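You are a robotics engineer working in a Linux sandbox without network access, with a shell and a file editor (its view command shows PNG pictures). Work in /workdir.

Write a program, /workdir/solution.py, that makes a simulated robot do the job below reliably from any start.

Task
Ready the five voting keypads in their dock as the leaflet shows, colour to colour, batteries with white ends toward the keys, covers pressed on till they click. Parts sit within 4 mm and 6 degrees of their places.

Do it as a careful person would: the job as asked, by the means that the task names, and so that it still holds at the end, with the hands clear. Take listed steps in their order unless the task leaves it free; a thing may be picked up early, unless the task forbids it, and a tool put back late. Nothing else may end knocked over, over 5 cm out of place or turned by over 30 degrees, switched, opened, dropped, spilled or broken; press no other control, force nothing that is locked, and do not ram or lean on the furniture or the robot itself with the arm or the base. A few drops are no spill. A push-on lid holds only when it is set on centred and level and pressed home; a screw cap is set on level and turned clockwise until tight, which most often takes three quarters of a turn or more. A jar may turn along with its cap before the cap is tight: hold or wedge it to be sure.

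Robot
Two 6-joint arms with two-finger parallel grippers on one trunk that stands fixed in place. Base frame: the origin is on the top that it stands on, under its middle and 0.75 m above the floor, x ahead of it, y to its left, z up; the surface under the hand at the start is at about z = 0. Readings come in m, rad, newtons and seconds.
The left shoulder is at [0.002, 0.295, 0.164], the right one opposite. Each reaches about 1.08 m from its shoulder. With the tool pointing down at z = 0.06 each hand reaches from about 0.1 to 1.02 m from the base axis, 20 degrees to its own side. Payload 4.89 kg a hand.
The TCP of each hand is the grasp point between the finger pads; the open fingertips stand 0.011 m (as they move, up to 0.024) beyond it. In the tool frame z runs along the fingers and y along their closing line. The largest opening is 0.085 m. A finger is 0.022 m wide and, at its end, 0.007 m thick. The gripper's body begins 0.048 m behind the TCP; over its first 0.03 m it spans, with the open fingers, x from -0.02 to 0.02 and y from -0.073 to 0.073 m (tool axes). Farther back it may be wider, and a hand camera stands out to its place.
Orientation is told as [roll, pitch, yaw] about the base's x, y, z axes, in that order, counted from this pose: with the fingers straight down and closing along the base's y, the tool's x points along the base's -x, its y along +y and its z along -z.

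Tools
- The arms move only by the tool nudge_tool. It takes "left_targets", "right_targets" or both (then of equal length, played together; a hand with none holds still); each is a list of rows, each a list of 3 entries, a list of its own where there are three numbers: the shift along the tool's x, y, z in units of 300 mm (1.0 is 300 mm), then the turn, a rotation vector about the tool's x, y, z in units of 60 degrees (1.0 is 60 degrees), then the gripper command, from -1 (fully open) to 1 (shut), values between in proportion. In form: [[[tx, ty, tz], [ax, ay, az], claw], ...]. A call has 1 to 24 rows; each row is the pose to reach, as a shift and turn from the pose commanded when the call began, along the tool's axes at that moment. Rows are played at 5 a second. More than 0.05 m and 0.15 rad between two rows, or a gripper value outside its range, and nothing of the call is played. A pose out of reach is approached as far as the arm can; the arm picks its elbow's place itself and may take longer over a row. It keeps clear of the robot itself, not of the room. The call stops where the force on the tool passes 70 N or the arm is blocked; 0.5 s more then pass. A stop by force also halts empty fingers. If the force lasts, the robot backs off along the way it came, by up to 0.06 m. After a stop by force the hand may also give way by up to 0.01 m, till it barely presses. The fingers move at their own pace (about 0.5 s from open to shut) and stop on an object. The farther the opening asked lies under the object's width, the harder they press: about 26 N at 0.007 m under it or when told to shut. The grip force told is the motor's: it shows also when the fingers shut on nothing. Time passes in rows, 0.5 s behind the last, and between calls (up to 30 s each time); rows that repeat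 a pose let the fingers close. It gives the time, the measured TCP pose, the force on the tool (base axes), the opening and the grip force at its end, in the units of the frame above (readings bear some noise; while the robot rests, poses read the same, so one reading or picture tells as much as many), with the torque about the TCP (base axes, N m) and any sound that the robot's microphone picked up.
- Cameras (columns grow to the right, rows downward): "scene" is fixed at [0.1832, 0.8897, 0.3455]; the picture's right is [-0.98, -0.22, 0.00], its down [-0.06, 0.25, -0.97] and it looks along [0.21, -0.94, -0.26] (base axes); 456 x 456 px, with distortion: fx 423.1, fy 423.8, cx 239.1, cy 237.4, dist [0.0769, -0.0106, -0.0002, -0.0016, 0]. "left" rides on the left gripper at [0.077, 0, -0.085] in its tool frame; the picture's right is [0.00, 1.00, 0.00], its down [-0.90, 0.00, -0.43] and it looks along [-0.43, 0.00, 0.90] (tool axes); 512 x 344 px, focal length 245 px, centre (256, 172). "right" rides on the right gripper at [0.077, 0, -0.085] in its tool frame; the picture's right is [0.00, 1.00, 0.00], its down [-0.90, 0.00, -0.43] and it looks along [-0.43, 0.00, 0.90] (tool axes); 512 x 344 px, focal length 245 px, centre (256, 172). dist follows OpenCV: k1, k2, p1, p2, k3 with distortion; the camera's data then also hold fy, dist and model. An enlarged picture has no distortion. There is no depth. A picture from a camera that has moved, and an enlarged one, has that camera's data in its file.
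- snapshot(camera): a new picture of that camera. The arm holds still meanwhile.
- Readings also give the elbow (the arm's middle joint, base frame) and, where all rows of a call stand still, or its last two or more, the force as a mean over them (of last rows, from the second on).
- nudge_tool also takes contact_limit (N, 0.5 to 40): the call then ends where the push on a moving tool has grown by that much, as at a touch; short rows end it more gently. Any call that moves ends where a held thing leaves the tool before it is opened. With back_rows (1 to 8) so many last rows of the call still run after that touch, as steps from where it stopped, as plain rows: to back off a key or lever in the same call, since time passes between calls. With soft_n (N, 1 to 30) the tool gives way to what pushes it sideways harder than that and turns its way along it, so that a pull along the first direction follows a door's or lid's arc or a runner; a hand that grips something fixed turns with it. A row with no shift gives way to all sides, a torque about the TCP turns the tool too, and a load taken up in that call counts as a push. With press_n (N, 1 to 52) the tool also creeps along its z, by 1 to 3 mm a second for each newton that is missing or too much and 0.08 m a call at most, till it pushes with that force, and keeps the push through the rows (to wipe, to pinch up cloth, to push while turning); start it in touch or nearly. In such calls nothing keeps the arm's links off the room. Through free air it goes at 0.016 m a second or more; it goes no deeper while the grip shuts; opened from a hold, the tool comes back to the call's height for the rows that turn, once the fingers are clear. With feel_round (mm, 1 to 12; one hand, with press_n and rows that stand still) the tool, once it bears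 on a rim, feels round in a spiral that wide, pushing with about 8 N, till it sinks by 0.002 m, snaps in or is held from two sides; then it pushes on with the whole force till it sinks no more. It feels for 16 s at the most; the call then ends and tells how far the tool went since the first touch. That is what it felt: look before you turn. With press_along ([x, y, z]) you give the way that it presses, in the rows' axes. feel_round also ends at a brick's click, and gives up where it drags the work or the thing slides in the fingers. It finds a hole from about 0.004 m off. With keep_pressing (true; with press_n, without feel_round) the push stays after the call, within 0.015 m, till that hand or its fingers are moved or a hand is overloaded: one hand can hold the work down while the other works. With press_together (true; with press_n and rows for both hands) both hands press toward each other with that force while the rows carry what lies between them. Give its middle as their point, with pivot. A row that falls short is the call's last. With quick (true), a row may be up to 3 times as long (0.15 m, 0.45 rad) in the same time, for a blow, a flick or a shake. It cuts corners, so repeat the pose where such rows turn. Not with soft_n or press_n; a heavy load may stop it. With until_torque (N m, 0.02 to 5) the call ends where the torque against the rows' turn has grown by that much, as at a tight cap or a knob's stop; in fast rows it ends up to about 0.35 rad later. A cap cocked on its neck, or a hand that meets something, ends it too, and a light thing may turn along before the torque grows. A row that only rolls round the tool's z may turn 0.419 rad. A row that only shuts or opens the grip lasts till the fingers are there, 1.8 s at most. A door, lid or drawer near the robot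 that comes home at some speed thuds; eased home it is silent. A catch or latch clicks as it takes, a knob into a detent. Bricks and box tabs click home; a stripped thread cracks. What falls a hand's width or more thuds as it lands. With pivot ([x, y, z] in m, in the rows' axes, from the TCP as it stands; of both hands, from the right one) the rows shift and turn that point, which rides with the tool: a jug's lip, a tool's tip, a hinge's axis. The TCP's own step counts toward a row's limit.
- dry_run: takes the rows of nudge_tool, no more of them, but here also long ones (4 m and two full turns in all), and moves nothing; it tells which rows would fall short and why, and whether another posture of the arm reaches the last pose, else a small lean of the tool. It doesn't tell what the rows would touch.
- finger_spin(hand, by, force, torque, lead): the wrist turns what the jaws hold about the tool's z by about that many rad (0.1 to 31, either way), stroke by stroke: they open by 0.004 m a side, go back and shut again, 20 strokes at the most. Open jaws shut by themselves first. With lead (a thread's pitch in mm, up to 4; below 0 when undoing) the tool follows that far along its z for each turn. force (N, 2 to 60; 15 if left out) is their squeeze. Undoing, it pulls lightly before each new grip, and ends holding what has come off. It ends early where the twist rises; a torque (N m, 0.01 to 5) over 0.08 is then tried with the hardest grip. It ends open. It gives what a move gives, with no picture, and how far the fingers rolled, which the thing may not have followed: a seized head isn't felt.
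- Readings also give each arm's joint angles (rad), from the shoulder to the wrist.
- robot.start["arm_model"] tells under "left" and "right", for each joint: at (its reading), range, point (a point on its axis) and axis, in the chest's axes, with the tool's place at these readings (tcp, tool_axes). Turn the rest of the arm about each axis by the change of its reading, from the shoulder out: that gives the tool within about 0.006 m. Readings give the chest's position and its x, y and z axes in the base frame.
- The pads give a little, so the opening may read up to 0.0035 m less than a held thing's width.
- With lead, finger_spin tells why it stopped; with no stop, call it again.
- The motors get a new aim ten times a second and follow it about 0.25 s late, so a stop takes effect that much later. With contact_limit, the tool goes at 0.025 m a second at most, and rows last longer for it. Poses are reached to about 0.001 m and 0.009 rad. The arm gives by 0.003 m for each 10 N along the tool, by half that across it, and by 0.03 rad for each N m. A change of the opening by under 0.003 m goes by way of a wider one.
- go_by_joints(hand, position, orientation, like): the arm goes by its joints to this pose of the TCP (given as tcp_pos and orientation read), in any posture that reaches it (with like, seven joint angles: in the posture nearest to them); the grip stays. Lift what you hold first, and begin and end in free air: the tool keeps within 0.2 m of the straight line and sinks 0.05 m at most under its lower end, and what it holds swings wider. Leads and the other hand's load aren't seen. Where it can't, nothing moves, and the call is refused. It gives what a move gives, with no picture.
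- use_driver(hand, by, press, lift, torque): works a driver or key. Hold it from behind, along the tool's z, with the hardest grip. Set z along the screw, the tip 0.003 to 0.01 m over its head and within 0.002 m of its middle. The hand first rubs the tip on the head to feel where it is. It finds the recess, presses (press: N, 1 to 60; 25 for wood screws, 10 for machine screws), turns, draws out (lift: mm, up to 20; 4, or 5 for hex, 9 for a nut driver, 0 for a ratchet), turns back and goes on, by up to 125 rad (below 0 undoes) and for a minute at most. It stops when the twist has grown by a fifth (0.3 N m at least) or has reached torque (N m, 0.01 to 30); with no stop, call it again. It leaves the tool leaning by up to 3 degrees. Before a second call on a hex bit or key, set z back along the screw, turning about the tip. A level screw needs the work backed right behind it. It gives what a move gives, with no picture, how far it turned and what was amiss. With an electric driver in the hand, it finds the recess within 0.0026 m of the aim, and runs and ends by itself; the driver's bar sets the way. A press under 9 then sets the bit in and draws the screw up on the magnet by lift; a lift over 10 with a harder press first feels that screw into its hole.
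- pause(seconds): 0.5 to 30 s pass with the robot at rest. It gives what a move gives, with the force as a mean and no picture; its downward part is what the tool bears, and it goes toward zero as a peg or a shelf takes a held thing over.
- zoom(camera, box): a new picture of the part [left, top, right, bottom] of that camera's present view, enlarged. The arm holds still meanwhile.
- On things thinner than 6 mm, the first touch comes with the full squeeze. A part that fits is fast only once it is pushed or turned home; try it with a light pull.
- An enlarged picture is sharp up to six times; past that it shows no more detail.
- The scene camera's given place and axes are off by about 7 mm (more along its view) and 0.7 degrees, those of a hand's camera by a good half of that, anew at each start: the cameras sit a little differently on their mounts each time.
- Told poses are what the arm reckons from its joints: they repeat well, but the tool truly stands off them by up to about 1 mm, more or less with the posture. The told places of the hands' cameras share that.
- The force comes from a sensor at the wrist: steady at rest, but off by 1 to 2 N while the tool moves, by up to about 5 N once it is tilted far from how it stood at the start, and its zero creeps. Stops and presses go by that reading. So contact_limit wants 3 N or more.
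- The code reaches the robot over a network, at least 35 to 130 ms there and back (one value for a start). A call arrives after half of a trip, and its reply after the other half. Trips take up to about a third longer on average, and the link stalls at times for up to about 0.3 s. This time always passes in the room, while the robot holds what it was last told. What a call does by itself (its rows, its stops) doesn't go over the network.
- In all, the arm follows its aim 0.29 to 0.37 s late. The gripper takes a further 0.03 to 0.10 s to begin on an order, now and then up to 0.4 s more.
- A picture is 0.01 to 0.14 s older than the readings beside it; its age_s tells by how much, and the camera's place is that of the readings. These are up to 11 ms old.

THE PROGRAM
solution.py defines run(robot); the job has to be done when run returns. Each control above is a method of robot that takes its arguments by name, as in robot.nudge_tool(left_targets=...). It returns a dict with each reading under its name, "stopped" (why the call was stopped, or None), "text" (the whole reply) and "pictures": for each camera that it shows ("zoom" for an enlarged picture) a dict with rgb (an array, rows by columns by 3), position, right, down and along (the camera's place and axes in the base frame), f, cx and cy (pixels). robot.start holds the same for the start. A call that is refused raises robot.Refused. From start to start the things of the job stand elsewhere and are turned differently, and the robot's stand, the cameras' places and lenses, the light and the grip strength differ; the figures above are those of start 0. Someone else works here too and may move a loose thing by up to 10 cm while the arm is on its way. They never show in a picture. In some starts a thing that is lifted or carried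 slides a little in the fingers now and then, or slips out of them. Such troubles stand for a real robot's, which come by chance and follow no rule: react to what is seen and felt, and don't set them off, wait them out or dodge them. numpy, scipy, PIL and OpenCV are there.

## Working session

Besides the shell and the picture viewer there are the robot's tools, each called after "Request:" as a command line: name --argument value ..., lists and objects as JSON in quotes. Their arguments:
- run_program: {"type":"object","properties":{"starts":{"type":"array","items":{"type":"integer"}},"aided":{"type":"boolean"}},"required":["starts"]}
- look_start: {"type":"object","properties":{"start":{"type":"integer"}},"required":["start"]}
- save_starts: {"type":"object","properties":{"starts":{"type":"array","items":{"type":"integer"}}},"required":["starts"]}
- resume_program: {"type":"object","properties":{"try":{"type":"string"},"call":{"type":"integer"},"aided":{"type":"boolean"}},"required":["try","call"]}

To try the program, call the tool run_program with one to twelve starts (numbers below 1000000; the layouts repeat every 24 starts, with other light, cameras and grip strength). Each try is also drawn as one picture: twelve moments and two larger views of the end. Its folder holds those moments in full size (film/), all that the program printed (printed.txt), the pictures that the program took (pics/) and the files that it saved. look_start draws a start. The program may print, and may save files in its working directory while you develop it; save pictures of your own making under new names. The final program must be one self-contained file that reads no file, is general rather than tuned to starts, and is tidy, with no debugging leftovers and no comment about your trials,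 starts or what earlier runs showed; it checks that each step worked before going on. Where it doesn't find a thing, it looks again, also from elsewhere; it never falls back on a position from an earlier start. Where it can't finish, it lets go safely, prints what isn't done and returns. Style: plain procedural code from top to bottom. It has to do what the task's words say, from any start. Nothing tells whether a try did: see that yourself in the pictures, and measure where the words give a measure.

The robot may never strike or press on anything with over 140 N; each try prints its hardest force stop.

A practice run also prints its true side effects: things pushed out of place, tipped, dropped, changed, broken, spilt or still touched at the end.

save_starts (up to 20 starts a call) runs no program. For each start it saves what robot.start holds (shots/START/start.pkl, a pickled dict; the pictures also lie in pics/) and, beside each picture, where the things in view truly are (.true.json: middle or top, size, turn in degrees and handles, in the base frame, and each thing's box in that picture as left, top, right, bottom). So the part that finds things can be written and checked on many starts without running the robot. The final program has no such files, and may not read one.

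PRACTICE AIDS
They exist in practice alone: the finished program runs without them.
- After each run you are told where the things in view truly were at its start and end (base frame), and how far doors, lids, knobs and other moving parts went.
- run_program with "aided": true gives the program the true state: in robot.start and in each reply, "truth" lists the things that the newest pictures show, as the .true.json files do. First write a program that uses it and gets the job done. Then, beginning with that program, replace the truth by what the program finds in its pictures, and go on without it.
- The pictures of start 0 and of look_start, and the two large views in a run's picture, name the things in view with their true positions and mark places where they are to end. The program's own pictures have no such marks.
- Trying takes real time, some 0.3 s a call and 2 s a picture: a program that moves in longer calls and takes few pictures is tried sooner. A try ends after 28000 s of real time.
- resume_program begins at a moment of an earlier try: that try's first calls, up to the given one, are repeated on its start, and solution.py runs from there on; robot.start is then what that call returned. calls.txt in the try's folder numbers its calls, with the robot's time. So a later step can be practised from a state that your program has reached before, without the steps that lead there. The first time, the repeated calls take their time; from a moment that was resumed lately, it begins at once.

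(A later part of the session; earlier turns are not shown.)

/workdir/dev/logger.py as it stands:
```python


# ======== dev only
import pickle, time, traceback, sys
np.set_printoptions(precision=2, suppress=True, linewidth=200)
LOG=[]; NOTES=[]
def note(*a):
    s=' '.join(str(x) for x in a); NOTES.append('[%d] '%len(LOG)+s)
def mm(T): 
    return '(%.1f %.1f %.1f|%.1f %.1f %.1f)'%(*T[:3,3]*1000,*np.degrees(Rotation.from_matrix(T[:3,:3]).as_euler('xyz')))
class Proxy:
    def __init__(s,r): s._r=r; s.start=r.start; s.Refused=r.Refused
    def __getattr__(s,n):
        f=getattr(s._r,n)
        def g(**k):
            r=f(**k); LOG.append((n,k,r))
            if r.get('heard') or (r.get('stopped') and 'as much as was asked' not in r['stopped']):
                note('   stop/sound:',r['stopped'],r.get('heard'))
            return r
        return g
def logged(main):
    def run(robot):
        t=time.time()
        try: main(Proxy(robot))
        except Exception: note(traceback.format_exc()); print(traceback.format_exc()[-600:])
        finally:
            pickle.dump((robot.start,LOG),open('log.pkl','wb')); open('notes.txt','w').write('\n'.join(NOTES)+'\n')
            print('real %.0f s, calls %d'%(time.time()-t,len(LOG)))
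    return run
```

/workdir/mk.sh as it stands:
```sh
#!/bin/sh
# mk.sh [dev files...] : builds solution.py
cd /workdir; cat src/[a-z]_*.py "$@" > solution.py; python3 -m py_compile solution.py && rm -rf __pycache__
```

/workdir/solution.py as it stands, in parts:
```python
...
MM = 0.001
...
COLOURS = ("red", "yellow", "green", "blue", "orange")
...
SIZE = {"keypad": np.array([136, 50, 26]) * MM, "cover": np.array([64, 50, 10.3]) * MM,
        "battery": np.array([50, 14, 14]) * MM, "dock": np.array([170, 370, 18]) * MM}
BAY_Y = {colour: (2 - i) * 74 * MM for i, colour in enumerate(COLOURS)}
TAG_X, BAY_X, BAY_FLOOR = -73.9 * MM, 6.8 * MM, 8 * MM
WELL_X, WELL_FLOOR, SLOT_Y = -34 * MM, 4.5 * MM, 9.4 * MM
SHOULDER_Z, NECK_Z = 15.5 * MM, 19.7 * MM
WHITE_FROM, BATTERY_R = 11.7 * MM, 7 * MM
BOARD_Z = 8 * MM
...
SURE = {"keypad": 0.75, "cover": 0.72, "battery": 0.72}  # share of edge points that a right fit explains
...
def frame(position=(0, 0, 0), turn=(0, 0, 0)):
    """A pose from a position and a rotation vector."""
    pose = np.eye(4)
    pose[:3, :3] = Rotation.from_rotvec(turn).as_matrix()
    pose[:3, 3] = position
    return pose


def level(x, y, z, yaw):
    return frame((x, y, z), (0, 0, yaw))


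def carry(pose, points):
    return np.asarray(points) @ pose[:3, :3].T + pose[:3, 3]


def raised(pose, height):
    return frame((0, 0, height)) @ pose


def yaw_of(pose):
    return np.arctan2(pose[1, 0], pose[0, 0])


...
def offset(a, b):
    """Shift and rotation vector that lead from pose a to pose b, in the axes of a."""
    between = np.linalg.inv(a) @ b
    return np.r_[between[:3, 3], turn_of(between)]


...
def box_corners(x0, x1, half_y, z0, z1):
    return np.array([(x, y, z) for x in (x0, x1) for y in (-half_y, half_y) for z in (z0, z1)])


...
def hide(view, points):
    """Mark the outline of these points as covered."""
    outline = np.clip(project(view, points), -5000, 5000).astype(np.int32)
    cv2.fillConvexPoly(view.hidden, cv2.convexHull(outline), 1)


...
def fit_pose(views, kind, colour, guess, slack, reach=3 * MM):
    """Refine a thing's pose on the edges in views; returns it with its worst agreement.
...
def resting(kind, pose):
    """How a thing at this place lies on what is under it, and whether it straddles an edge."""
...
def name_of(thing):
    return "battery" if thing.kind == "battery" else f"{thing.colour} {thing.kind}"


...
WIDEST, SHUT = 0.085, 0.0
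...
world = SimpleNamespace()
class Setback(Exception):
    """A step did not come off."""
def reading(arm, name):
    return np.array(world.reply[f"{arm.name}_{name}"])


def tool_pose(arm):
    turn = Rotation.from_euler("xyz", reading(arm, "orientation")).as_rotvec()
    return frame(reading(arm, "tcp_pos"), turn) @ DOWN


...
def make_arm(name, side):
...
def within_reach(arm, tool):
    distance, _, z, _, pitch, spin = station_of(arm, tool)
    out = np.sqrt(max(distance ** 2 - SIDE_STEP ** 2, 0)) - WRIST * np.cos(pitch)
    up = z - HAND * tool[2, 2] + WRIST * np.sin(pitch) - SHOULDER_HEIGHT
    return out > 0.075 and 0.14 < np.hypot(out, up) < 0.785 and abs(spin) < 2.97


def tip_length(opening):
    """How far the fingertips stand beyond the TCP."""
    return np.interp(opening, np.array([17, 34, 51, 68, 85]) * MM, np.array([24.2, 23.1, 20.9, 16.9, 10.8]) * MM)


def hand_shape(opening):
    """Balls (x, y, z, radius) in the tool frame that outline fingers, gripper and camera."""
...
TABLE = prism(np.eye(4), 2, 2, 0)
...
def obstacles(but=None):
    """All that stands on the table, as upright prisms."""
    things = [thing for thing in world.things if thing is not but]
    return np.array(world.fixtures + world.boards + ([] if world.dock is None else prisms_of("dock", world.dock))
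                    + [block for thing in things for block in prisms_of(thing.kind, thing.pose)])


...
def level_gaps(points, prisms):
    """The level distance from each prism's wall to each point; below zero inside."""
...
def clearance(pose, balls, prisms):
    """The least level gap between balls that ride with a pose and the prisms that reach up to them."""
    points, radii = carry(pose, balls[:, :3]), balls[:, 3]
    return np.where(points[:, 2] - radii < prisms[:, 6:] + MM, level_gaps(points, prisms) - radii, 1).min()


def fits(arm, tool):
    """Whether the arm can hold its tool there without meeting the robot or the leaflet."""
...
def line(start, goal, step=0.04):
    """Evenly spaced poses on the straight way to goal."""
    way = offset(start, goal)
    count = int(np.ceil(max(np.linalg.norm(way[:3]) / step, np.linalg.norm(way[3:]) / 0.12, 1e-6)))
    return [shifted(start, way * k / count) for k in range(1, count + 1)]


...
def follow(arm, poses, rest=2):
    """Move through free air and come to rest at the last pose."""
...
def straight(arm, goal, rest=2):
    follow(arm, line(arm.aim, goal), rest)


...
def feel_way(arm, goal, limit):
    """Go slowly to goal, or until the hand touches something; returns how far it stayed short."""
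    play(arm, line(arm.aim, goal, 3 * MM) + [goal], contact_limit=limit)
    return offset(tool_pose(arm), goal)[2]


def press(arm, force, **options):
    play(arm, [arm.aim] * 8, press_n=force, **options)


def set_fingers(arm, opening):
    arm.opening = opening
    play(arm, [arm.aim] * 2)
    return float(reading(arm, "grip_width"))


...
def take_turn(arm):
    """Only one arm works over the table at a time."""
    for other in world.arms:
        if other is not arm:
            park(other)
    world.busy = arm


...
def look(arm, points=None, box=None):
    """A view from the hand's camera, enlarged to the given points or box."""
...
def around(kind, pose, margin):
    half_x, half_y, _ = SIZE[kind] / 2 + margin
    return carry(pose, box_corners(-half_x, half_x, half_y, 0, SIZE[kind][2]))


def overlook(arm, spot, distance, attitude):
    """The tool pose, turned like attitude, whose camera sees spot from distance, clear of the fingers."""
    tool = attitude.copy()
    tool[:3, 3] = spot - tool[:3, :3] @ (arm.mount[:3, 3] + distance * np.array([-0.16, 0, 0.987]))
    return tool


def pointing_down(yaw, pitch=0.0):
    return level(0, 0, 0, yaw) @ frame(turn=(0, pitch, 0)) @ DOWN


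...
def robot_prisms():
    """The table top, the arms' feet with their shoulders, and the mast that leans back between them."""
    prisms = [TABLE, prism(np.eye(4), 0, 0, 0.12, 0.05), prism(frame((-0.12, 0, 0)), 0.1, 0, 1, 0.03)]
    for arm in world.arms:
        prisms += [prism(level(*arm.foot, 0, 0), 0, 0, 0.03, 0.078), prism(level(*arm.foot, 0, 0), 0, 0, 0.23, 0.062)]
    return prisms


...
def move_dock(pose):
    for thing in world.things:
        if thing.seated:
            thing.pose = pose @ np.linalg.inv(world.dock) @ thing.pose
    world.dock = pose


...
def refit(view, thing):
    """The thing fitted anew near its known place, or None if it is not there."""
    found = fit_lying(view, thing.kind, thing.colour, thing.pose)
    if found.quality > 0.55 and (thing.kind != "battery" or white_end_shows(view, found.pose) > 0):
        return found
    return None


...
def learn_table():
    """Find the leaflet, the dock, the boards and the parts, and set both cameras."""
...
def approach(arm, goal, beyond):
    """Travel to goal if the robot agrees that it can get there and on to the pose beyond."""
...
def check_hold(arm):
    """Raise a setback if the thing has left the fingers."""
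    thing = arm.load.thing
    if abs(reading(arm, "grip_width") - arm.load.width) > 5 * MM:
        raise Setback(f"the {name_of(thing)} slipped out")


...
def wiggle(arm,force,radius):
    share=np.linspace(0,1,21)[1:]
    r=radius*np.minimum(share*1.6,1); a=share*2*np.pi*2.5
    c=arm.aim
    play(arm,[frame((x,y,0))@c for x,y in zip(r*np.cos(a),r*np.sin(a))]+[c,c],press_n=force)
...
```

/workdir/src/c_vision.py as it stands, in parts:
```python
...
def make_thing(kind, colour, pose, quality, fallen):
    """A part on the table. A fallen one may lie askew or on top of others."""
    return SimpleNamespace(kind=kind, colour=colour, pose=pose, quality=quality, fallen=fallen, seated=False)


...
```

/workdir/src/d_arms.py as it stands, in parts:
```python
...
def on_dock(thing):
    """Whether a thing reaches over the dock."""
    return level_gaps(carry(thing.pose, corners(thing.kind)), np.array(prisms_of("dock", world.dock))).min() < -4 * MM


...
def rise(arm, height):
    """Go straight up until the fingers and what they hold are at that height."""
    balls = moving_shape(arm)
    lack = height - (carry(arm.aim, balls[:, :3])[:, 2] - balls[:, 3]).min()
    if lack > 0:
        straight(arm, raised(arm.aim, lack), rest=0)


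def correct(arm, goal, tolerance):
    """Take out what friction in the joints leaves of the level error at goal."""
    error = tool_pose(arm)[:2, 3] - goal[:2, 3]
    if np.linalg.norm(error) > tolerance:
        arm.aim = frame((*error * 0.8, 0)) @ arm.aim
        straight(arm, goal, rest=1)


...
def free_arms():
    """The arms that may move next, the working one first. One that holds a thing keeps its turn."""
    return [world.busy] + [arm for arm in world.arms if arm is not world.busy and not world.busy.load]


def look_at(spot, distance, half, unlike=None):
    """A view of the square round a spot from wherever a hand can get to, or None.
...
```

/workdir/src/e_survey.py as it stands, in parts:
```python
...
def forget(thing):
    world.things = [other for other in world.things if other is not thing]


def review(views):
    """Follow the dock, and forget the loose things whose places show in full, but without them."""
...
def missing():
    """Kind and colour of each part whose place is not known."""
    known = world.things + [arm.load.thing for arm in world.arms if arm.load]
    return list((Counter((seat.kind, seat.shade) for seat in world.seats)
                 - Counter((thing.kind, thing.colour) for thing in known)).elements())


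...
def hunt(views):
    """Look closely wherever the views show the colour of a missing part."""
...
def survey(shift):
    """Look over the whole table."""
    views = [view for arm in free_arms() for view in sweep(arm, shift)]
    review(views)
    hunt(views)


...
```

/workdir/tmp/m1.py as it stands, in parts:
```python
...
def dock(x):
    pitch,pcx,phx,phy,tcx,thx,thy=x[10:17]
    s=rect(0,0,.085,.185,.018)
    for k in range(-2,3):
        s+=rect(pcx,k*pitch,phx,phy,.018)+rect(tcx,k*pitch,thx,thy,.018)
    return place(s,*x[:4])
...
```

```bash
cd /workdir && cat > src/f_pick.py <<'EOF'


# ---------------------------------------------------------------- picking up and putting down

# Where along its length a part may be held, and how high over its underside the fingertips then stand (mm).
HOLDS = {"keypad": (12, 22, 35, 52, -20, -50), "cover": (0, 10, -10, 19, -19), "battery": (0, 7, -7, 14, -14)}
TIP_HEIGHTS = {"keypad": (12, 8, 4), "cover": (2.6, 4.3, 6), "battery": (2.6, 4.3, 6, 7.5, 9.5, 11)}
HOVER, CARRYING_HEIGHT = 0.07, 0.045


def grips(kind):
    """Ways to hold a thing, the plainest first. Only from a plain hold can it be set in its place."""
    sideways = [(x, 0, 0, abs(x - HOLDS[kind][0]) / 12) for x in HOLDS[kind]]
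    endways = [(0, y, np.pi / 2, 1.5 + abs(y) / 8) for y in (0, 2.5, -2.5, 5, -5, 7.5, -7.5) if kind != "keypad"]
    holds = [*product(sideways, (0, 0.2, -0.2, 0.4, -0.4, 0.6, -0.6), TIP_HEIGHTS[kind][:3]),
             *product(endways, (0,), TIP_HEIGHTS[kind]), *product(endways[:1], (0.4, -0.4), TIP_HEIGHTS[kind][:1])]
    found = []
    for ((x, y, yaw, cost), tilt, low), flip in product(holds, (0, np.pi)):
        width, odd = SIZE[kind][0 if yaw else 1], abs(low - TIP_HEIGHTS[kind][0])
        plain = not (yaw or tilt) and odd < 2 and (kind != "keypad" or 0 < x < 40)
        pad = np.clip(-tilt / 0.6, -1, 1) * 6 * MM
        lift = low * MM + (11 * MM - abs(pad)) * abs(np.sin(tilt))
        tool = frame((x * MM, y * MM, lift)) @ pointing_down(yaw + flip, tilt) @ frame((-pad, 0, -tip_length(width)))
        if kind != "keypad" or x > 0 or lift < SHOULDER_Z - 4 * MM:
            found.append(SimpleNamespace(tool=tool, width=width, plain=plain,
                                         depth=(SIZE[kind][2] + (6 - low) * MM) / np.cos(tilt),
                                         cost=cost + 6 * abs(tilt) + flip / 10 + odd / 5))
    return sorted(found, key=lambda grip: grip.cost)


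def hover_over(tool):
    return tool @ frame((0, 0, -HOVER))


def room_at(tool, width, prisms):
    """How much room the hand has round a thing at best, and at which opening."""
    shut = min(clearance(pose, hand_shape(width), prisms) for pose in (tool, hover_over(tool)))
    return max((min(shut, clearance(tool, hand_shape(width + 2 * gap), prisms), gap), width + 2 * gap)
               for gap in (7 * MM, 5 * MM, 3 * MM))


def best_plan(thing, pose, seat, limit=np.inf, without=None):
    """The cheapest way under limit to take up a thing that lies at pose, or None."""
    best, prisms = None, obstacles(thing, without)
    worry = sum(np.linalg.norm((failed - pose)[:2, 3]) < 0.03 for _, failed in world.balked)
    for grip, arm in product(world.grips[thing.kind], world.arms):
        cost = grip.cost + worry + (0 if grip.plain else 6) + (0 if arm is world.busy else 1.2)
        tool = pose @ grip.tool
        if cost >= limit or not (fits(arm, tool) and fits(arm, hover_over(tool))):
            continue
        room, opening = room_at(tool, grip.width, prisms)
        cost += max(5 - room / MM, 0) ** 2 / 2
        if room > 0 and cost < limit:
            direct = grip.plain and seat is not None and can_set(arm, seat, grip)
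            cost += 6 if grip.plain and not direct else 0
            if cost < limit:
                limit, best = cost, SimpleNamespace(arm=arm, thing=thing, seat=seat, grip=grip, opening=opening,
                                                    room=room, direct=direct, cost=cost)
    return best


def pick(plan):
    """Take up a thing. Returns False, with nothing touched, where the plan needs to be made anew."""
    arm, thing, grip = plan.arm, plan.thing, plan.grip
    take_turn(arm)
    arm.opening, tool = plan.opening, thing.pose @ grip.tool
    world.spot = thing.pose[:3, 3]
    if not approach(arm, hover_over(tool), tool):
        return False
    pose = refit(look(arm, around(thing.kind, thing.pose, 0.025)), thing)
    if pose is None:
        forget(thing)
        raise Setback(f"the {name_of(thing)} is not where it was")
    thing.pose, tool = pose, pose @ grip.tool
    if not within_reach(arm, tool) or room_at(tool, grip.width, obstacles(thing))[0] < min(plan.room - MM, 2.5 * MM):
        return False
    straight(arm, tool @ frame((0, 0, -grip.depth)))
    correct(arm, tool @ frame((0, 0, -grip.depth)), np.clip(plan.room / 3, 0.5 * MM, 1.2 * MM))
    width = set_fingers(arm, SHUT) if feel_way(arm, tool, 6) < 2.5 * MM else 0
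    forget(thing)
    if not -4.5 * MM < width - grip.width < 2.5 * MM:
        world.balked.append((arm, tool))
        set_fingers(arm, plan.opening)
        straight(arm, hover_over(tool), rest=0)
        raise Setback(f"the {name_of(thing)} was not gripped")
    slip = offset(tool, tool_pose(arm))
    in_hand = frame((-slip[0], 0, -slip[2])) @ np.linalg.inv(grip.tool)
    arm.load = SimpleNamespace(thing=thing, width=width, in_hand=in_hand)
    rise(arm, max(CARRYING_HEIGHT, pose[2, 3] + 0.02))
    return True


def see_load(arm):
    """Measure how the thing sits between the fingers, where it may have slid or tipped."""
    load = arm.load
    kind, colour = load.thing.kind, load.thing.colour
    view = look(arm, around(kind, tool_pose(arm) @ load.in_hand, 0.012), at_load=True)
    loose = 3 if load.thing.fallen else 1
    slack = np.array([3 * MM, 0.4 * MM, 0.8 * MM * loose, 1e-4 if kind == "battery" else 0.01, 0.05, 0.008])
    pose, quality = fit_pose([view], kind, colour, view.tool @ load.in_hand, slack, 2.5 * MM)
    if quality < SURE[kind]:
        pads = frame((0, 0, tip_length(load.width) - 4 * MM))
        for along, down, pitch in product((0, 5, -5, 11, -11), (0, 4), (0, 0.15, -0.15, 0.3, -0.3)):
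            slid = pads @ frame((along * MM, 0, down * MM), (0, pitch, 0)) @ np.linalg.inv(pads)
            other = fit_pose([view], kind, colour, view.tool @ slid @ load.in_hand, slack, 4 * MM)
            if other[1] > quality + 0.04:
                pose, quality = other
    if quality < SURE[kind] - 0.25:
        raise Setback(f"the {name_of(load.thing)} does not show between the fingers")
    load.in_hand = np.linalg.inv(view.tool) @ pose


def let_go(arm):
    """Open just enough to free the thing; returns it."""
    load, arm.load = arm.load, None
    set_fingers(arm, load.width + 9 * MM)
    return load.thing


def free_spots(arm):
    """Level places with room all round where the arm can put down what it holds, the nearest first."""
    load, prisms = arm.load, obstacles()
    half_x, half_y, _ = SIZE[load.thing.kind] / 2
    outline = np.array([(x, y, 2 * MM, 0) for x in np.linspace(-half_x, half_x, 9) for y in (-half_y, 0, half_y)])
    fingers, now = hand_shape(load.width + 0.01), arm.aim @ load.in_hand
    places = sorted(product(np.arange(0.15, 0.62, 0.025), np.arange(-0.42, 0.42, 0.025)),
                    key=lambda place: np.linalg.norm(place - now[:2, 3]))
    for place in places:
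        height = BOARD_Z * (level_gaps(np.array([place]), np.array(world.boards + [TABLE]))[:-1] < 0).any()
        if clearance(frame((*place, height)), np.array([(0, 0, 2 * MM, 0)]), prisms) < half_y + 0.015:
            continue
        for turn in np.radians([0, 30, -30, 60, -60, 90, -90, 135, -135, 180]):
            pose = level(*place, height, yaw_of(now) + turn)
            tool = pose @ np.linalg.inv(load.in_hand)
            tool = raised(tool, max(height + 1.5 * MM - carry(tool, fingers[:, :3])[:, 2].min(), 0))
            if (clearance(pose, outline, prisms) > 0.015 and fits(arm, tool) and fits(arm, raised(tool, 0.05))
                    and clearance(raised(tool, 3 * MM), fingers, prisms) > 4 * MM
                    and not resting(load.thing.kind, pose)[1]):
                yield pose, tool


def set_aside(arm, seat=None):
    """Put the held thing down; given its seat, where it can be taken up with a plain grip."""
    thing = arm.load.thing
    for pose, tool in free_spots(arm):
        if seat and best_plan(thing, pose, seat, 3) is None or not approach(arm, raised(tool, 0.05), tool):
            continue
        world.spot = pose[:3, 3]
        straight(arm, raised(tool, 0.018), rest=0)
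        feel_way(arm, raised(tool, -6 * MM), 4)
        check_hold(arm)
        let_go(arm)
        world.things.append(make_thing(thing.kind, thing.colour, pose, 1, fallen=False))
        rise(arm, 0.06)
        return
    raise Setback(f"there is no room to put the {name_of(thing)} down")
EOF
cat > src/g_place.py <<'EOF'


# ---------------------------------------------------------------- setting in

ENTRY = {"keypad": 10 * MM, "cover": 4.2 * MM, "battery": 4 * MM}  # how far a part sinks from its first touch
HOME_TOP = {"cover": 25.8 * MM, "battery": 18.2 * MM}  # over the keypad's underside


def bay_seat(colour):
    return next(seat for seat in world.seats if seat.kind == "keypad" and seat.colour == colour)


def bay_pose(colour):
    return world.dock @ frame((BAY_X, BAY_Y[colour], BAY_FLOOR))


def seat_pose(seat):
    """Where a part is to end: in the bay of a colour, or on the keypad in that bay."""
    if seat.kind == "keypad":
        return bay_pose(seat.colour)
    height = SHOULDER_Z if seat.kind == "cover" else WELL_FLOOR
    return bay_seat(seat.colour).thing.pose @ frame((WELL_X, seat.side * SLOT_Y, height))


def release_pose(seat, in_hand):
    """The tool pose at which a part is let go. A battery drops in, as the fingers stay above the rim."""
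    tool = seat_pose(seat) @ np.linalg.inv(in_hand)
    if seat.kind == "battery":
        tips = carry(tool, hand_shape(2 * BATTERY_R)[:, :3])
        tool = raised(tool, BAY_FLOOR + NECK_Z + 1.2 * MM - tips[:, 2].min())
    return tool


def lookout_for(arm, seat, tool):
    """A pose, turned like tool, from which the seat shows past the thing in the hand."""
    bay = bay_pose(seat.colour)
    if seat.kind != "keypad":
        return overlook(arm, carry(bay, (WELL_X + 8 * MM, 0, NECK_Z)), 0.145, tool)
    from_tags = tool[:3, 0] @ bay[:3, 0] < 0
    return overlook(arm, carry(bay, (TAG_X - BAY_X + 0.055 * from_tags, 0, 0.01)), 0.162, tool)


def can_set(arm, seat, grip):
    tool = release_pose(seat, np.linalg.inv(grip.tool))
    return fits(arm, tool) and fits(arm, lookout_for(arm, seat, tool))


def fit_near(view, kind, colour, guess, slack):
    """Fit a thing that should lie at guess, seeking more widely if it does not."""
    pose, quality = fit_pose([view], kind, colour, guess, slack, 2.5 * MM)
    if quality < 0.7:
        wide = fit_pose([view], kind, colour, guess, np.multiply(slack, (2, 2, 1, 1, 1, 3)), 7 * MM)
        return max((pose, quality), wide, key=lambda fit: fit[1])
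    return pose, quality


def see_dock(arm, colour):
    """Measure the dock anew round one bay."""
    view = look(arm, carry(bay_pose(colour), box_corners(-0.095, 0, 0.115, 0.01, 0.01)))
    for thing in world.things:
        if thing.seated and thing.kind == "keypad":
            hide(view, carry(thing.pose, box_corners(-0.069, 0.071, 0.028, 0.009, SHOULDER_Z)))
            hide(view, carry(thing.pose, box_corners(-0.003, 0.071, 0.028, 0.009, 0.028)))
    pose, quality = fit_near(view, "empty dock", None, world.dock, (3 * MM, 3 * MM, 0.7 * MM, 0.002, 0.002, 0.01))
    if quality < 0.5:
        raise Setback("the dock is not where it was")
    move_dock(pose)


def see_keypad(arm, colour):
    """Measure a keypad in its bay anew. One that twice fails to show there counts as not seated."""
    seat = bay_seat(colour)
    view = look(arm, around("keypad", seat.thing.pose, 8 * MM))
    guess = level(*seat.thing.pose[:2, 3], bay_pose(colour)[2, 3], yaw_of(seat.thing.pose))
    pose, quality = fit_near(view, "keypad", colour, guess, (2 * MM, 2 * MM, 0.7 * MM, 0.003, 0.003, 0.02))
    seat.doubts = seat.doubts + 1 if quality < 0.5 else 0
    if seat.doubts > 1:
        for other in world.seats:
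            if other.colour == colour:
                forget(other.thing)
                other.thing, other.doubts = None, 0
    if quality < 0.5:
        raise Setback(f"the {colour} keypad is not where it was")
    drift = (pose - bay_pose(colour))[:2, 3]
    if np.linalg.norm(drift) > 2.5 * MM:
        move_dock(frame((*drift, 0)) @ world.dock)
    seat.thing.pose = pose


def lower_in(arm, seat):
    """Line the held part up with its seat and lower it; returns whether it went all the way in."""
    see_load(arm)
    (see_dock if seat.kind == "keypad" else see_keypad)(arm, seat.colour)
    goal = release_pose(seat, arm.load.in_hand)
    brink = raised(goal, ENTRY[seat.kind] + 2.5 * MM)
    follow(arm, line(arm.aim, raised(goal, 0.028), 0.03) + line(raised(goal, 0.028), brink))
    correct(arm, brink, 0.7 * MM)

    def short():
        check_hold(arm)
        return tool_pose(arm)[2, 3] - goal[2, 3]

    arm.snapped = False
    feel_way(arm, raised(goal, 0 if seat.kind == "battery" else -4 * MM), 5)
    if seat.kind == "battery":
        if short() < 1.8 * MM:
            correct(arm, goal, 0.7 * MM)
        return arm.snapped or short() < 1.8 * MM
    if short() < -3 * MM:
        raise Setback(f"nothing holds the {name_of(arm.load.thing)} up in its seat")
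    for radius in (1.5 * MM, 2.5 * MM):
        if short() > 3 * MM and not arm.snapped:
            wiggle(arm, radius)
    if seat.kind == "cover" and (arm.snapped or short() < 3.5 * MM):
        press(arm, 16)
    return short() < 3 * MM or arm.snapped and seat.kind == "cover"


def pusher_pose(seat, flip):
    """The tool pose at which the shut fingertips rest on a battery or cover that is home."""
    keypad = bay_seat(seat.colour).thing.pose
    x, y, _ = carry(keypad, (WELL_X, 0.8 * seat.side * SLOT_Y, 0))
    return frame((x, y, BAY_FLOOR + HOME_TOP[seat.kind] + tip_length(SHUT))) @ pointing_down(yaw_of(keypad) + flip)


def push_home(arm, goal):
    """Press a part home with the shut fingertips, from above it; returns whether it sits."""
    arm.opening = SHUT
    straight(arm, raised(goal, 0.017))
    if feel_way(arm, raised(goal, -1 * MM), 3) > 0.017:
        return False
    press(arm, 14)
    return abs(tool_pose(arm)[2, 3] - goal[2, 3]) < (2.7 * MM if arm.snapped else 1.5 * MM)


def occupy(seat, thing):
    forget(thing)
    thing.pose, thing.seated, seat.thing = seat_pose(seat), True, thing
    world.things.append(thing)


def set_in(arm, seat):
    """Bring the held part to its seat and make it fast there."""
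    world.spot, seat.pressed = seat_pose(seat)[:3, 3], False
    for _ in range(3):
        goal = release_pose(seat, arm.load.in_hand)
        if not approach(arm, lookout_for(arm, seat, goal), goal):
            return set_aside(arm, seat)
        if lower_in(arm, seat):
            break
        rise(arm, CARRYING_HEIGHT)
    else:
        raise Setback(f"the {name_of(arm.load.thing)} does not go in")
    thing, fast = let_go(arm), True
    if seat.kind == "battery" or seat.kind == "cover" and not arm.snapped:
        rise(arm, 0.044)
        fast = push_home(arm, pusher_pose(seat, np.pi * (arm.aim[:3, 0] @ world.dock[:3, 0] > 0)))
    rise(arm, 0.07)
    if not fast:
        raise Setback(f"the {name_of(thing)} did not click in")
    occupy(seat, thing)


def lies_in(thing, seat):
    """Whether a part has come to lie in a seat, though maybe not pressed home."""
    half_x, half_y, half_z = SIZE[thing.kind] / 2
    marks = box_corners(-half_x, half_x, half_y, half_z, half_z)
    room = {"keypad": (3, 3, 3), "cover": (3, 3, 7), "battery": (4, 4, 10)}[thing.kind]
    return any((abs(carry(np.linalg.inv(seat_pose(seat)) @ thing.pose @ level(0, 0, 0, flip), marks) - marks)
                < np.array(room) * MM).all() for flip in ((0, np.pi) if thing.kind == "cover" else (0,)))


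def settle(seat, thing):
    """Make a part fast in the seat that it lies in already."""
    world.spot, seat.pressed = thing.pose[:3, 3], True
    if seat.kind == "keypad":
        return occupy(seat, thing)
    for arm, goal in product(free_arms(), [pusher_pose(seat, flip) for flip in (0, np.pi)]):
        if fits(arm, goal):
            take_turn(arm)
            arm.opening, arm.snapped = SHUT, False
            if approach(arm, raised(goal, 0.045), goal):
                forget(thing)
                fast = push_home(arm, goal)
                rise(arm, 0.07)
                if not fast:
                    raise Setback(f"the {name_of(thing)} did not click in")
                return occupy(seat, thing)
EOF
cat > src/z_run.py <<'EOF'


# ---------------------------------------------------------------- the job

STEPS = (("keypad", 0), ("battery", 1), ("battery", -1), ("cover", 0))  # as in the leaflet: part and slot
TRIES = 9  # for each seat


def make_seat(kind, colour, side):
    return SimpleNamespace(kind=kind, colour=colour, side=side, shade="teal" if kind == "battery" else colour,
                           thing=None, tries=0, doubts=0, pressed=False)


def open_seats():
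    """The empty seats under which all is in place, in the order of the leaflet."""
    under = {"keypad": (), "battery": ("keypad",), "cover": ("keypad", "battery")}
    return [seat for seat in world.seats if seat.thing is None and seat.tries < TRIES and all(
        other.thing for other in world.seats if other.colour == seat.colour and other.kind in under[seat.kind])]


def matches(seats):
    """Each of these seats with each loose part that belongs in it."""
    return [(seat, thing) for seat, thing in product(seats, world.things)
            if (thing.kind, thing.colour) == (seat.kind, seat.shade) and not thing.seated]


def next_plan(seats):
    """The easiest move toward filling one of these seats, or None. What lies on the dock goes first."""
    pairs = matches(seats)
    for chosen, limit in (([pair for pair in pairs if on_dock(pair[1])], np.inf), (pairs, 8), (pairs, np.inf)):
        best = None
        for seat, thing in chosen:
            best = best_plan(thing, thing.pose, seat, best.cost if best else limit) or best
        if best:
            return best
    return None


def clearing_plan(seats):
    """A move that takes away a neighbour which keeps the fingers from a part, or None."""
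    for (seat, thing), other in product(matches(seats), world.things):
        near = other is not thing and not other.seated and np.linalg.norm((other.pose - thing.pose)[:2, 3]) < 0.14
        if near and best_plan(thing, thing.pose, seat, without=other) and (plan := best_plan(other, other.pose, None)):
            return plan
    return None


def advance():
    """Make the next move of the job."""
    seats = open_seats()
    for seat, thing in matches(seats):
        if not seat.pressed and lies_in(thing, seat):
            return settle(seat, thing)
    due = seats[:1] if seats[0].kind == "battery" else [seat for seat in seats if seat.kind == seats[0].kind]
    plan = next_plan(due) or clearing_plan(due)
    if plan is None:
        shift = (0, -0.12, 0.12)[due[0].tries // 3]
        for seat in due:
            seat.tries += 3
        world.balked = []
        for _, thing in matches(due):
            forget(thing)
        survey(shift)
    elif pick(plan):
        (plan.seat or due[0]).tries += 1
        (set_in if plan.direct else set_aside)(plan.arm, plan.seat)


def recover():
    """After a setback, get the working hand up and free, and see what lies where."""
    arm = world.busy
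    rise(arm, 0.07)
    for spot in (world.spot, world.dock[:3, 3]):
        view = look_at(np.r_[spot[:2], 0], 0.42, 0.2)
        if view:
            review([view])
        if arm.load:
            set_aside(arm)
        if view:
            hunt([view])
        if not missing():
            break


def clear_hands():
    """Put down what is still held, and lift the working hand well clear."""
    arm = world.busy
    try:
        if arm.load:
            set_aside(arm)
    except Setback:
        if arm.load:
            feel_way(arm, raised(arm.aim, -arm.aim[2, 3]), 4)
            let_go(arm)
    rise(arm, 0.15)


def run(robot):
    world.robot, world.reply = robot, robot.start
    world.arms = [make_arm("left", 1), make_arm("right", -1)]
    world.fixtures, world.boards, world.things, world.balked, world.dock = robot_prisms(), [], [], [], None
    world.grips = {kind: grips(kind) for kind in HOLDS}
    world.seats = [make_seat(kind, colour, side) for kind, side in STEPS for colour in COLOURS]
    try:
        learn_table()
        troubled = False
        for _ in range(120):
            if not open_seats():
                break
            try:
                recover() if troubled else advance()
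                troubled = False
            except Setback as setback:
                print(f"Setback: {setback}.")
                troubled = True
        clear_hands()
    except Setback as setback:
        print(f"Gave up: {setback}.")
    undone = [f"{seat.kind} for the {seat.colour} bay" for seat in world.seats if seat.thing is None]
    print("Not done: " + ", ".join(undone) + "." if undone else "All five keypads are ready in their dock.")
EOF
cat > dev/trace.py <<'EOF'
_print=print
def print(*a): note('PRINT',*a); _print(*a)
def wrap_(name,before=None,after=None):
    f=globals()[name]
    def g(*a,**k):
        c=before(*a,**k) if before else None
        r=f(*a,**k)
        if after: after(r,c,*a,**k)
        return r
    globals()[name]=g
QS=[0]
wrap_('fit_pose',after=lambda r,c,*a,**k:QS.append(r[1]))
wrap_('look',after=lambda r,c,*a,**k:QS.__setitem__(slice(None),[0]))
def tipz(arm): return 'tipz %.1f'%(1000*(tool_pose(arm)[2,3]-tip_length(reading(arm,'grip_width'))))
def Q(): return 'q %.2f/%d'%(max(QS),len(QS)-1)
wrap_('pick',lambda p:(note('PICK',name_of(p.thing),'->',p.seat and (p.seat.colour,p.seat.side),p.arm.name,'cost %.1f room %.1f'%(p.cost,p.room*1000),'direct' if p.direct else 'FETCH','fallen' if p.thing.fallen else '',mm(p.thing.pose),'grip',mm(p.grip.tool),'t=%.0f'%world.reply['clock']),p.thing.pose)[1],
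      lambda r,c,p:note('  picked',r,offset(c,p.thing.pose)*1000,Q(),'w %.1f'%(p.arm.load.width*1000) if r else ''))
wrap_('see_load',lambda arm:arm.load.in_hand,lambda r,c,arm:note('  inhand',offset(c,arm.load.in_hand)*1000,Q()))
wrap_('see_dock',lambda *a:world.dock,lambda r,c,*a:note('  dock',offset(c,world.dock)*1000,Q()))
wrap_('see_keypad',lambda a,col:bay_seat(col).thing.pose,lambda r,c,a,col:note('  keypad',offset(c,bay_seat(col).thing.pose)*1000,Q()))
wrap_('feel_way',after=lambda r,c,arm,goal,lim:note('   felt',offset(goal,tool_pose(arm))[:3]*1000,reading(arm,'contact_force'),tipz(arm),'touch' if world.reply['stopped'] else '',world.reply.get('heard','')))
wrap_('press',lambda arm,*a,**k:tool_pose(arm),lambda r,c,arm,f,**k:note('   press',f,offset(c,tool_pose(arm))[:3]*1000,reading(arm,'contact_force'),tipz(arm),world.reply.get('heard','')))
wrap_('wiggle',lambda arm,*a,**k:tool_pose(arm),lambda r,c,arm,f,**k:note('   WIGGLE',f,offset(c,tool_pose(arm))[:3]*1000,reading(arm,'contact_force'),tipz(arm),world.reply.get('heard','')))
wrap_('lower_in',after=lambda r,c,*a:r or note('  NOT LOWERED'))
wrap_('set_aside',lambda *a:note('ASIDE'),lambda r,c,*a:note('  aside at',world.spot*1000))
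wrap_('feasible',after=lambda r,c,*a:r or note('  DRY',LOG[-1][2]['text'][:260]))
wrap_('approach',after=lambda r,c,a,g,b:r or note('  NO APPROACH',a.name,mm(g)))
wrap_('take_stock',after=lambda r,c,v:note('STOCK missing',missing(),'dock',mm(world.dock)))
wrap_('review',after=lambda r,c,v:note('REVIEW missing',missing(),'dock',mm(world.dock)))
wrap_('likely_spots',after=lambda r,c,v,k,col:note(' SPOTS',k,col,np.array(r)*1000))
wrap_('fit_fallen',after=lambda r,c,v,k,col,s:note(' FALLEN',k,col,r and (mm(r.pose),'%.2f'%r.quality),Q()))
wrap_('settle',lambda s,t:note('SETTLE',s.kind,s.colour,s.side))
wrap_('survey',lambda s:note('SURVEY',s))
wrap_('calibrate',lambda arm:arm.eye,lambda r,c,arm:note('CAL',arm.name,offset(c,arm.eye)*1000,mm(world.dock)))
wrap_('find_leaflet',after=lambda r,c,arm:note('LEAFLET',np.round(r[0],3).tolist() if r else None,len(r)))
CAP=globals().get('CAP',1000)
class Capped(Exception): pass
def cap_(*a):
    if len(LOG)>CAP: raise Capped()
wrap_('advance',cap_); wrap_('recover',cap_)
run=logged(run)
EOF
./mk.sh dev/logger.py dev/trace.py && python3 -m pyflakes solution.py 2>/dev/null | head; python3 - <<'EOF'
exec(open('/workdir/dev/off.py').read())
for k in HOLDS:
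    g=grips(k); print(k,len(g),sum(x.plain for x in g),[ (round(x.cost,2),x.plain) for x in g[:5]])
EOF
```

```text
keypad 224 6 [(0.0, True), (0.31, True), (0.8, False), (0.83, True), (1.11, False)]
cover 256 20 [(0.0, True), (0.31, True), (0.34, True), (0.65, True), (0.68, False)]
battery 298 20 [(0.0, True), (0.31, True), (0.34, True), (0.58, True), (0.58, True)]
```

Request:
run_program --starts '[73,86,95]'

```text
start 73: the program ran to its end; ended at 656 s after 411 calls; force stops 0; side effects: none; picture: runs/016_start73/film.png
truly, at the start (base frame, m): keypad dock middle [0.29, 0.12, 0.009], turned -90.0 degrees; voting keypad middle [0.435, 0.412, 0.021], turned -88.0 degrees; voting keypad middle [0.093, 0.243, 0.013], turned 5.0 degrees; voting keypad middle [0.507, 0.415, 0.021], turned -88.0 degrees; voting keypad middle [0.291, 0.408, 0.021], turned -88.0 degrees; voting keypad middle [0.439, 0.151, 0.013], turned -76.0 degrees; battery middle [0.155, -0.058, 0.007], turned -84.0 degrees; battery middle [0.388, -0.108, 0.015], turned 41.0 degrees; battery cover middle [0.275, -0.224, 0.013], turned -128.0 degrees; battery middle [0.555, -0.138, 0.011], turned 155.0 degrees; battery cover middle [0.503, -0.255, 0.013], turned -179.0 degrees; battery middle [0.249, -0.122, 0.015], turned -140.0 degrees; battery middle [0.451, -0.132, 0.015], turned -105.0 degrees; battery cover middle [0.327, -0.341, 0.011], turned 75.0 degrees; battery middle [0.323, -0.178, 0.015], turned -85.0 degrees; battery cover middle [0.193, -0.333, 0.01], turned 170.0 degrees
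truly, at the end (base frame, m): keypad dock middle [0.29, 0.12, 0.009], turned -90.0 degrees; voting keypad middle [0.298, 0.268, 0.021], turned 0.0 degrees; voting keypad middle [0.297, 0.193, 0.021], turned 0.0 degrees; voting keypad middle [0.297, 0.12, 0.021], turned 0.0 degrees; voting keypad middle [0.298, 0.045, 0.021], turned 0.0 degrees; voting keypad middle [0.298, -0.028, 0.021], turned 0.0 degrees; battery middle [0.264, 0.055, 0.02], turned 0.0 degrees; battery middle [0.264, -0.037, 0.02], turned 0.0 degrees; battery cover middle [0.264, 0.268, 0.029], turned 180.0 degrees; battery cover middle [0.263, 0.193, 0.029], turned 0.0 degrees; battery middle [0.264, 0.036, 0.02], turned 0.0 degrees; battery middle [0.263, 0.184, 0.02], turned -1.0 degrees; battery cover middle [0.263, 0.12, 0.029], turned 0.0 degrees; battery cover middle [0.264, 0.045, 0.029], turned 0.0 degrees; battery middle [0.264, -0.019, 0.02], turned 0.0 degrees; battery cover middle [0.264, -0.028, 0.029], turned 0.0 degrees
All five keypads are ready in their dock.
real 852 s, calls 411

start 86: the program ran to its end; ended at 332 s after 244 calls; force stops 0; side effects: none; picture: runs/016_start86/film.png
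truly, at the start (base frame, m): keypad dock middle [0.275, 0.085, 0.009], turned 149.0 degrees; voting keypad middle [0.476, 0.369, 0.021], turned -92.0 degrees; voting keypad middle [0.224, 0.42, 0.021], turned 58.0 degrees; voting keypad middle [0.548, 0.367, 0.021], turned -92.0 degrees; voting keypad middle [0.332, 0.373, 0.021], turned -92.0 degrees; voting keypad middle [0.404, 0.371, 0.021], turned -92.0 degrees; battery middle [0.397, -0.253, 0.015], turned -169.0 degrees; battery middle [0.224, -0.084, 0.007], turned 44.0 degrees; battery cover middle [0.231, -0.346, 0.013], turned -170.0 degrees; battery middle [0.561, 0.158, 0.007], turned -75.0 degrees; battery middle [0.654, -0.334, 0.007], turned 25.0 degrees; battery cover middle [0.485, -0.334, 0.013], turned 97.0 degrees; battery middle [0.223, -0.206, 0.013], turned 12.0 degrees; battery middle [0.169, -0.272, 0.007], turned 130.0 degrees; battery cover middle [0.374, -0.482, 0.005], turned -105.0 degrees; battery middle [0.462, -0.43, 0.007], turned -175.0 degrees
truly, at the end (base frame, m): keypad dock middle [0.275, 0.085, 0.009], turned 149.0 degrees; voting keypad middle [0.398, 0.003, 0.021], turned -121.0 degrees; voting keypad middle [0.224, 0.42, 0.021], turned 57.0 degrees; voting keypad middle [0.272, 0.079, 0.021], turned -121.0 degrees; voting keypad middle [0.208, 0.117, 0.021], turned -121.0 degrees; voting keypad middle [0.144, 0.155, 0.021], turned -121.0 degrees; battery middle [0.397, -0.253, 0.015], turned -169.0 degrees; battery cover middle [0.231, -0.346, 0.013], turned -170.0 degrees; battery middle [0.561, 0.158, 0.007], turned -75.0 degrees; battery middle [0.654, -0.334, 0.007], turned 25.0 degrees; battery cover middle [0.485, -0.334, 0.013], turned 97.0 degrees;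 battery middle [0.223, -0.206, 0.013], turned 12.0 degrees; battery middle [0.169, -0.272, 0.007], turned 130.0 degrees; battery cover middle [0.374, -0.482, 0.005], turned -105.0 degrees; battery middle [0.462, -0.43, 0.007], turned -175.0 degrees; battery middle [0.518, -0.208, 0.015], turned 62.0 degrees
back: the right arm was held up.
Setback: the right arm was held up.
Setback: the right arm was held up.
Setback: the right arm was held up.
Setback: the right arm was held up.
Setback: the right arm was held up.
Setback: the right arm was held up.
Setback: the right arm was held up.
Setback: the right arm was held up.
Setback: the right arm was held up.
Setback: the right arm was held up.
Setback: the right arm was held up.
Setback: the right arm was held up.
Setback: the right arm was held up.
Setback: the right arm was held up.
Setback: the right arm was held up.
Setback: the right arm was held up.
Setback: the right arm was held up.
Setback: the right arm was held up.
Setback: the right arm was held up.
Setback: the right arm was held up.
Setback: the right arm was held up.
Setback: the right arm was held up.
Setback: the right arm was held up.
Setback: the right arm was held up.
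Setback: the right arm was held up.
Setback: the right arm was held up.
Setback: the right arm was held up.
Setback: the right arm was held up.
Setback: the right arm was held up.
Setback: the right arm was held up.
Setback: the right arm was held up.
Setback: the right arm was held up.
Setback: the right arm was held up.
Setback: the right arm was held up.
Setback: the right arm was held up.
Setback: the right arm was held up.
Setback: the right arm was held up.
Setback: the right arm was held up.
Setback: the right arm was held up.
Setback: the right arm was held up.
Setback: the right arm was held up.
Setback: the right arm was held up.
Setback: the right arm was held up.
Setback: the right arm was held up.
Setback: the right arm was held up.
Setback: the right arm was held up.
Setback: the right arm was held up.
Setback: the right arm was held up.
Setback: the right arm was held up.
Setback: the right arm was held up.
Setback: the right arm was held up.
Setback: the right arm was held up.
Setback: the right arm was held up.
Setback: the right arm was held up.
Setback: the right arm was held up.
Gave up: the right arm was held up.
Not done: keypad for the yellow bay, battery for the red bay, battery for the yellow bay, battery for the green bay, battery for the blue bay, battery for the orange bay, battery for the red bay, battery for the yellow bay, battery for the green bay, battery for the blue bay, battery for the orange bay, cover for the red bay, cover for the yellow bay, cover for the green bay, cover for the blue bay, cover for the orange bay.
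real 388 s, calls 244

start 95: the program ran to its end; ended at 696 s after 411 calls; force stops 0; side effects: none; picture: runs/016_start95/film.png
truly, at the start (base frame, m): keypad dock middle [0.401, 0.057, 0.009], turned 178.0 degrees; voting keypad middle [0.188, 0.252, 0.013], turned 112.0 degrees; voting keypad middle [0.241, 0.425, 0.021], turned -74.0 degrees; voting keypad middle [0.508, 0.332, 0.021], turned -123.0 degrees; voting keypad middle [0.336, 0.365, 0.021], turned -90.0 degrees; voting keypad middle [0.408, 0.365, 0.021], turned -90.0 degrees; battery middle [0.37, -0.35, 0.015], turned 114.0 degrees; battery middle [0.165, -0.02, 0.007], turned -79.0 degrees; battery cover middle [0.635, -0.282, 0.005], turned 7.0 degrees; battery middle [0.477, -0.184, 0.015], turned -179.0 degrees; battery middle [0.596, -0.087, 0.007], turned -80.0 degrees; battery cover middle [0.446, -0.462, 0.005], turned -12.0 degrees; battery middle [0.279, -0.341, 0.015], turned 9.0 degrees; battery middle [0.187, -0.183, 0.007], turned 69.0 degrees; battery cover middle [0.585, -0.185, 0.013], turned 6.0 degrees; battery middle [0.231, -0.429, 0.007], turned -123.0 degrees
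truly, at the end (base frame, m): keypad dock middle [0.401, 0.057, 0.009], turned 178.0 degrees; voting keypad middle [0.549, 0.046, 0.021], turned -91.0 degrees; voting keypad middle [0.475, 0.048, 0.021], turned -91.0 degrees; voting keypad middle [0.401, 0.05, 0.021], turned -92.0 degrees; voting keypad middle [0.327, 0.051, 0.021], turned -92.0 degrees; voting keypad middle [0.253, 0.053, 0.021], turned -91.0 degrees; battery middle [0.485, 0.082, 0.02], turned -91.0 degrees; battery cover middle [0.55, 0.08, 0.029], turned -92.0 degrees; battery middle [0.393, 0.084, 0.02], turned -92.0 degrees; battery cover middle [0.476, 0.082, 0.029], turned 89.0 degrees; battery middle [0.412, 0.083, 0.02], turned -92.0 degrees; battery cover middle [0.402, 0.084, 0.029], turned -92.0 degrees; battery cover middle [0.328, 0.085, 0.029], turned 89.0 degrees; battery middle [0.263, 0.087, 0.02], turned -91.0 degrees; battery cover middle [0.253, 0.087, 0.029], turned -91.0 degrees; keypad board middle [0.408, 0.365, 0.004], turned -90.0 degrees
All five keypads are ready in their dock.
real 893 s, calls 411
```

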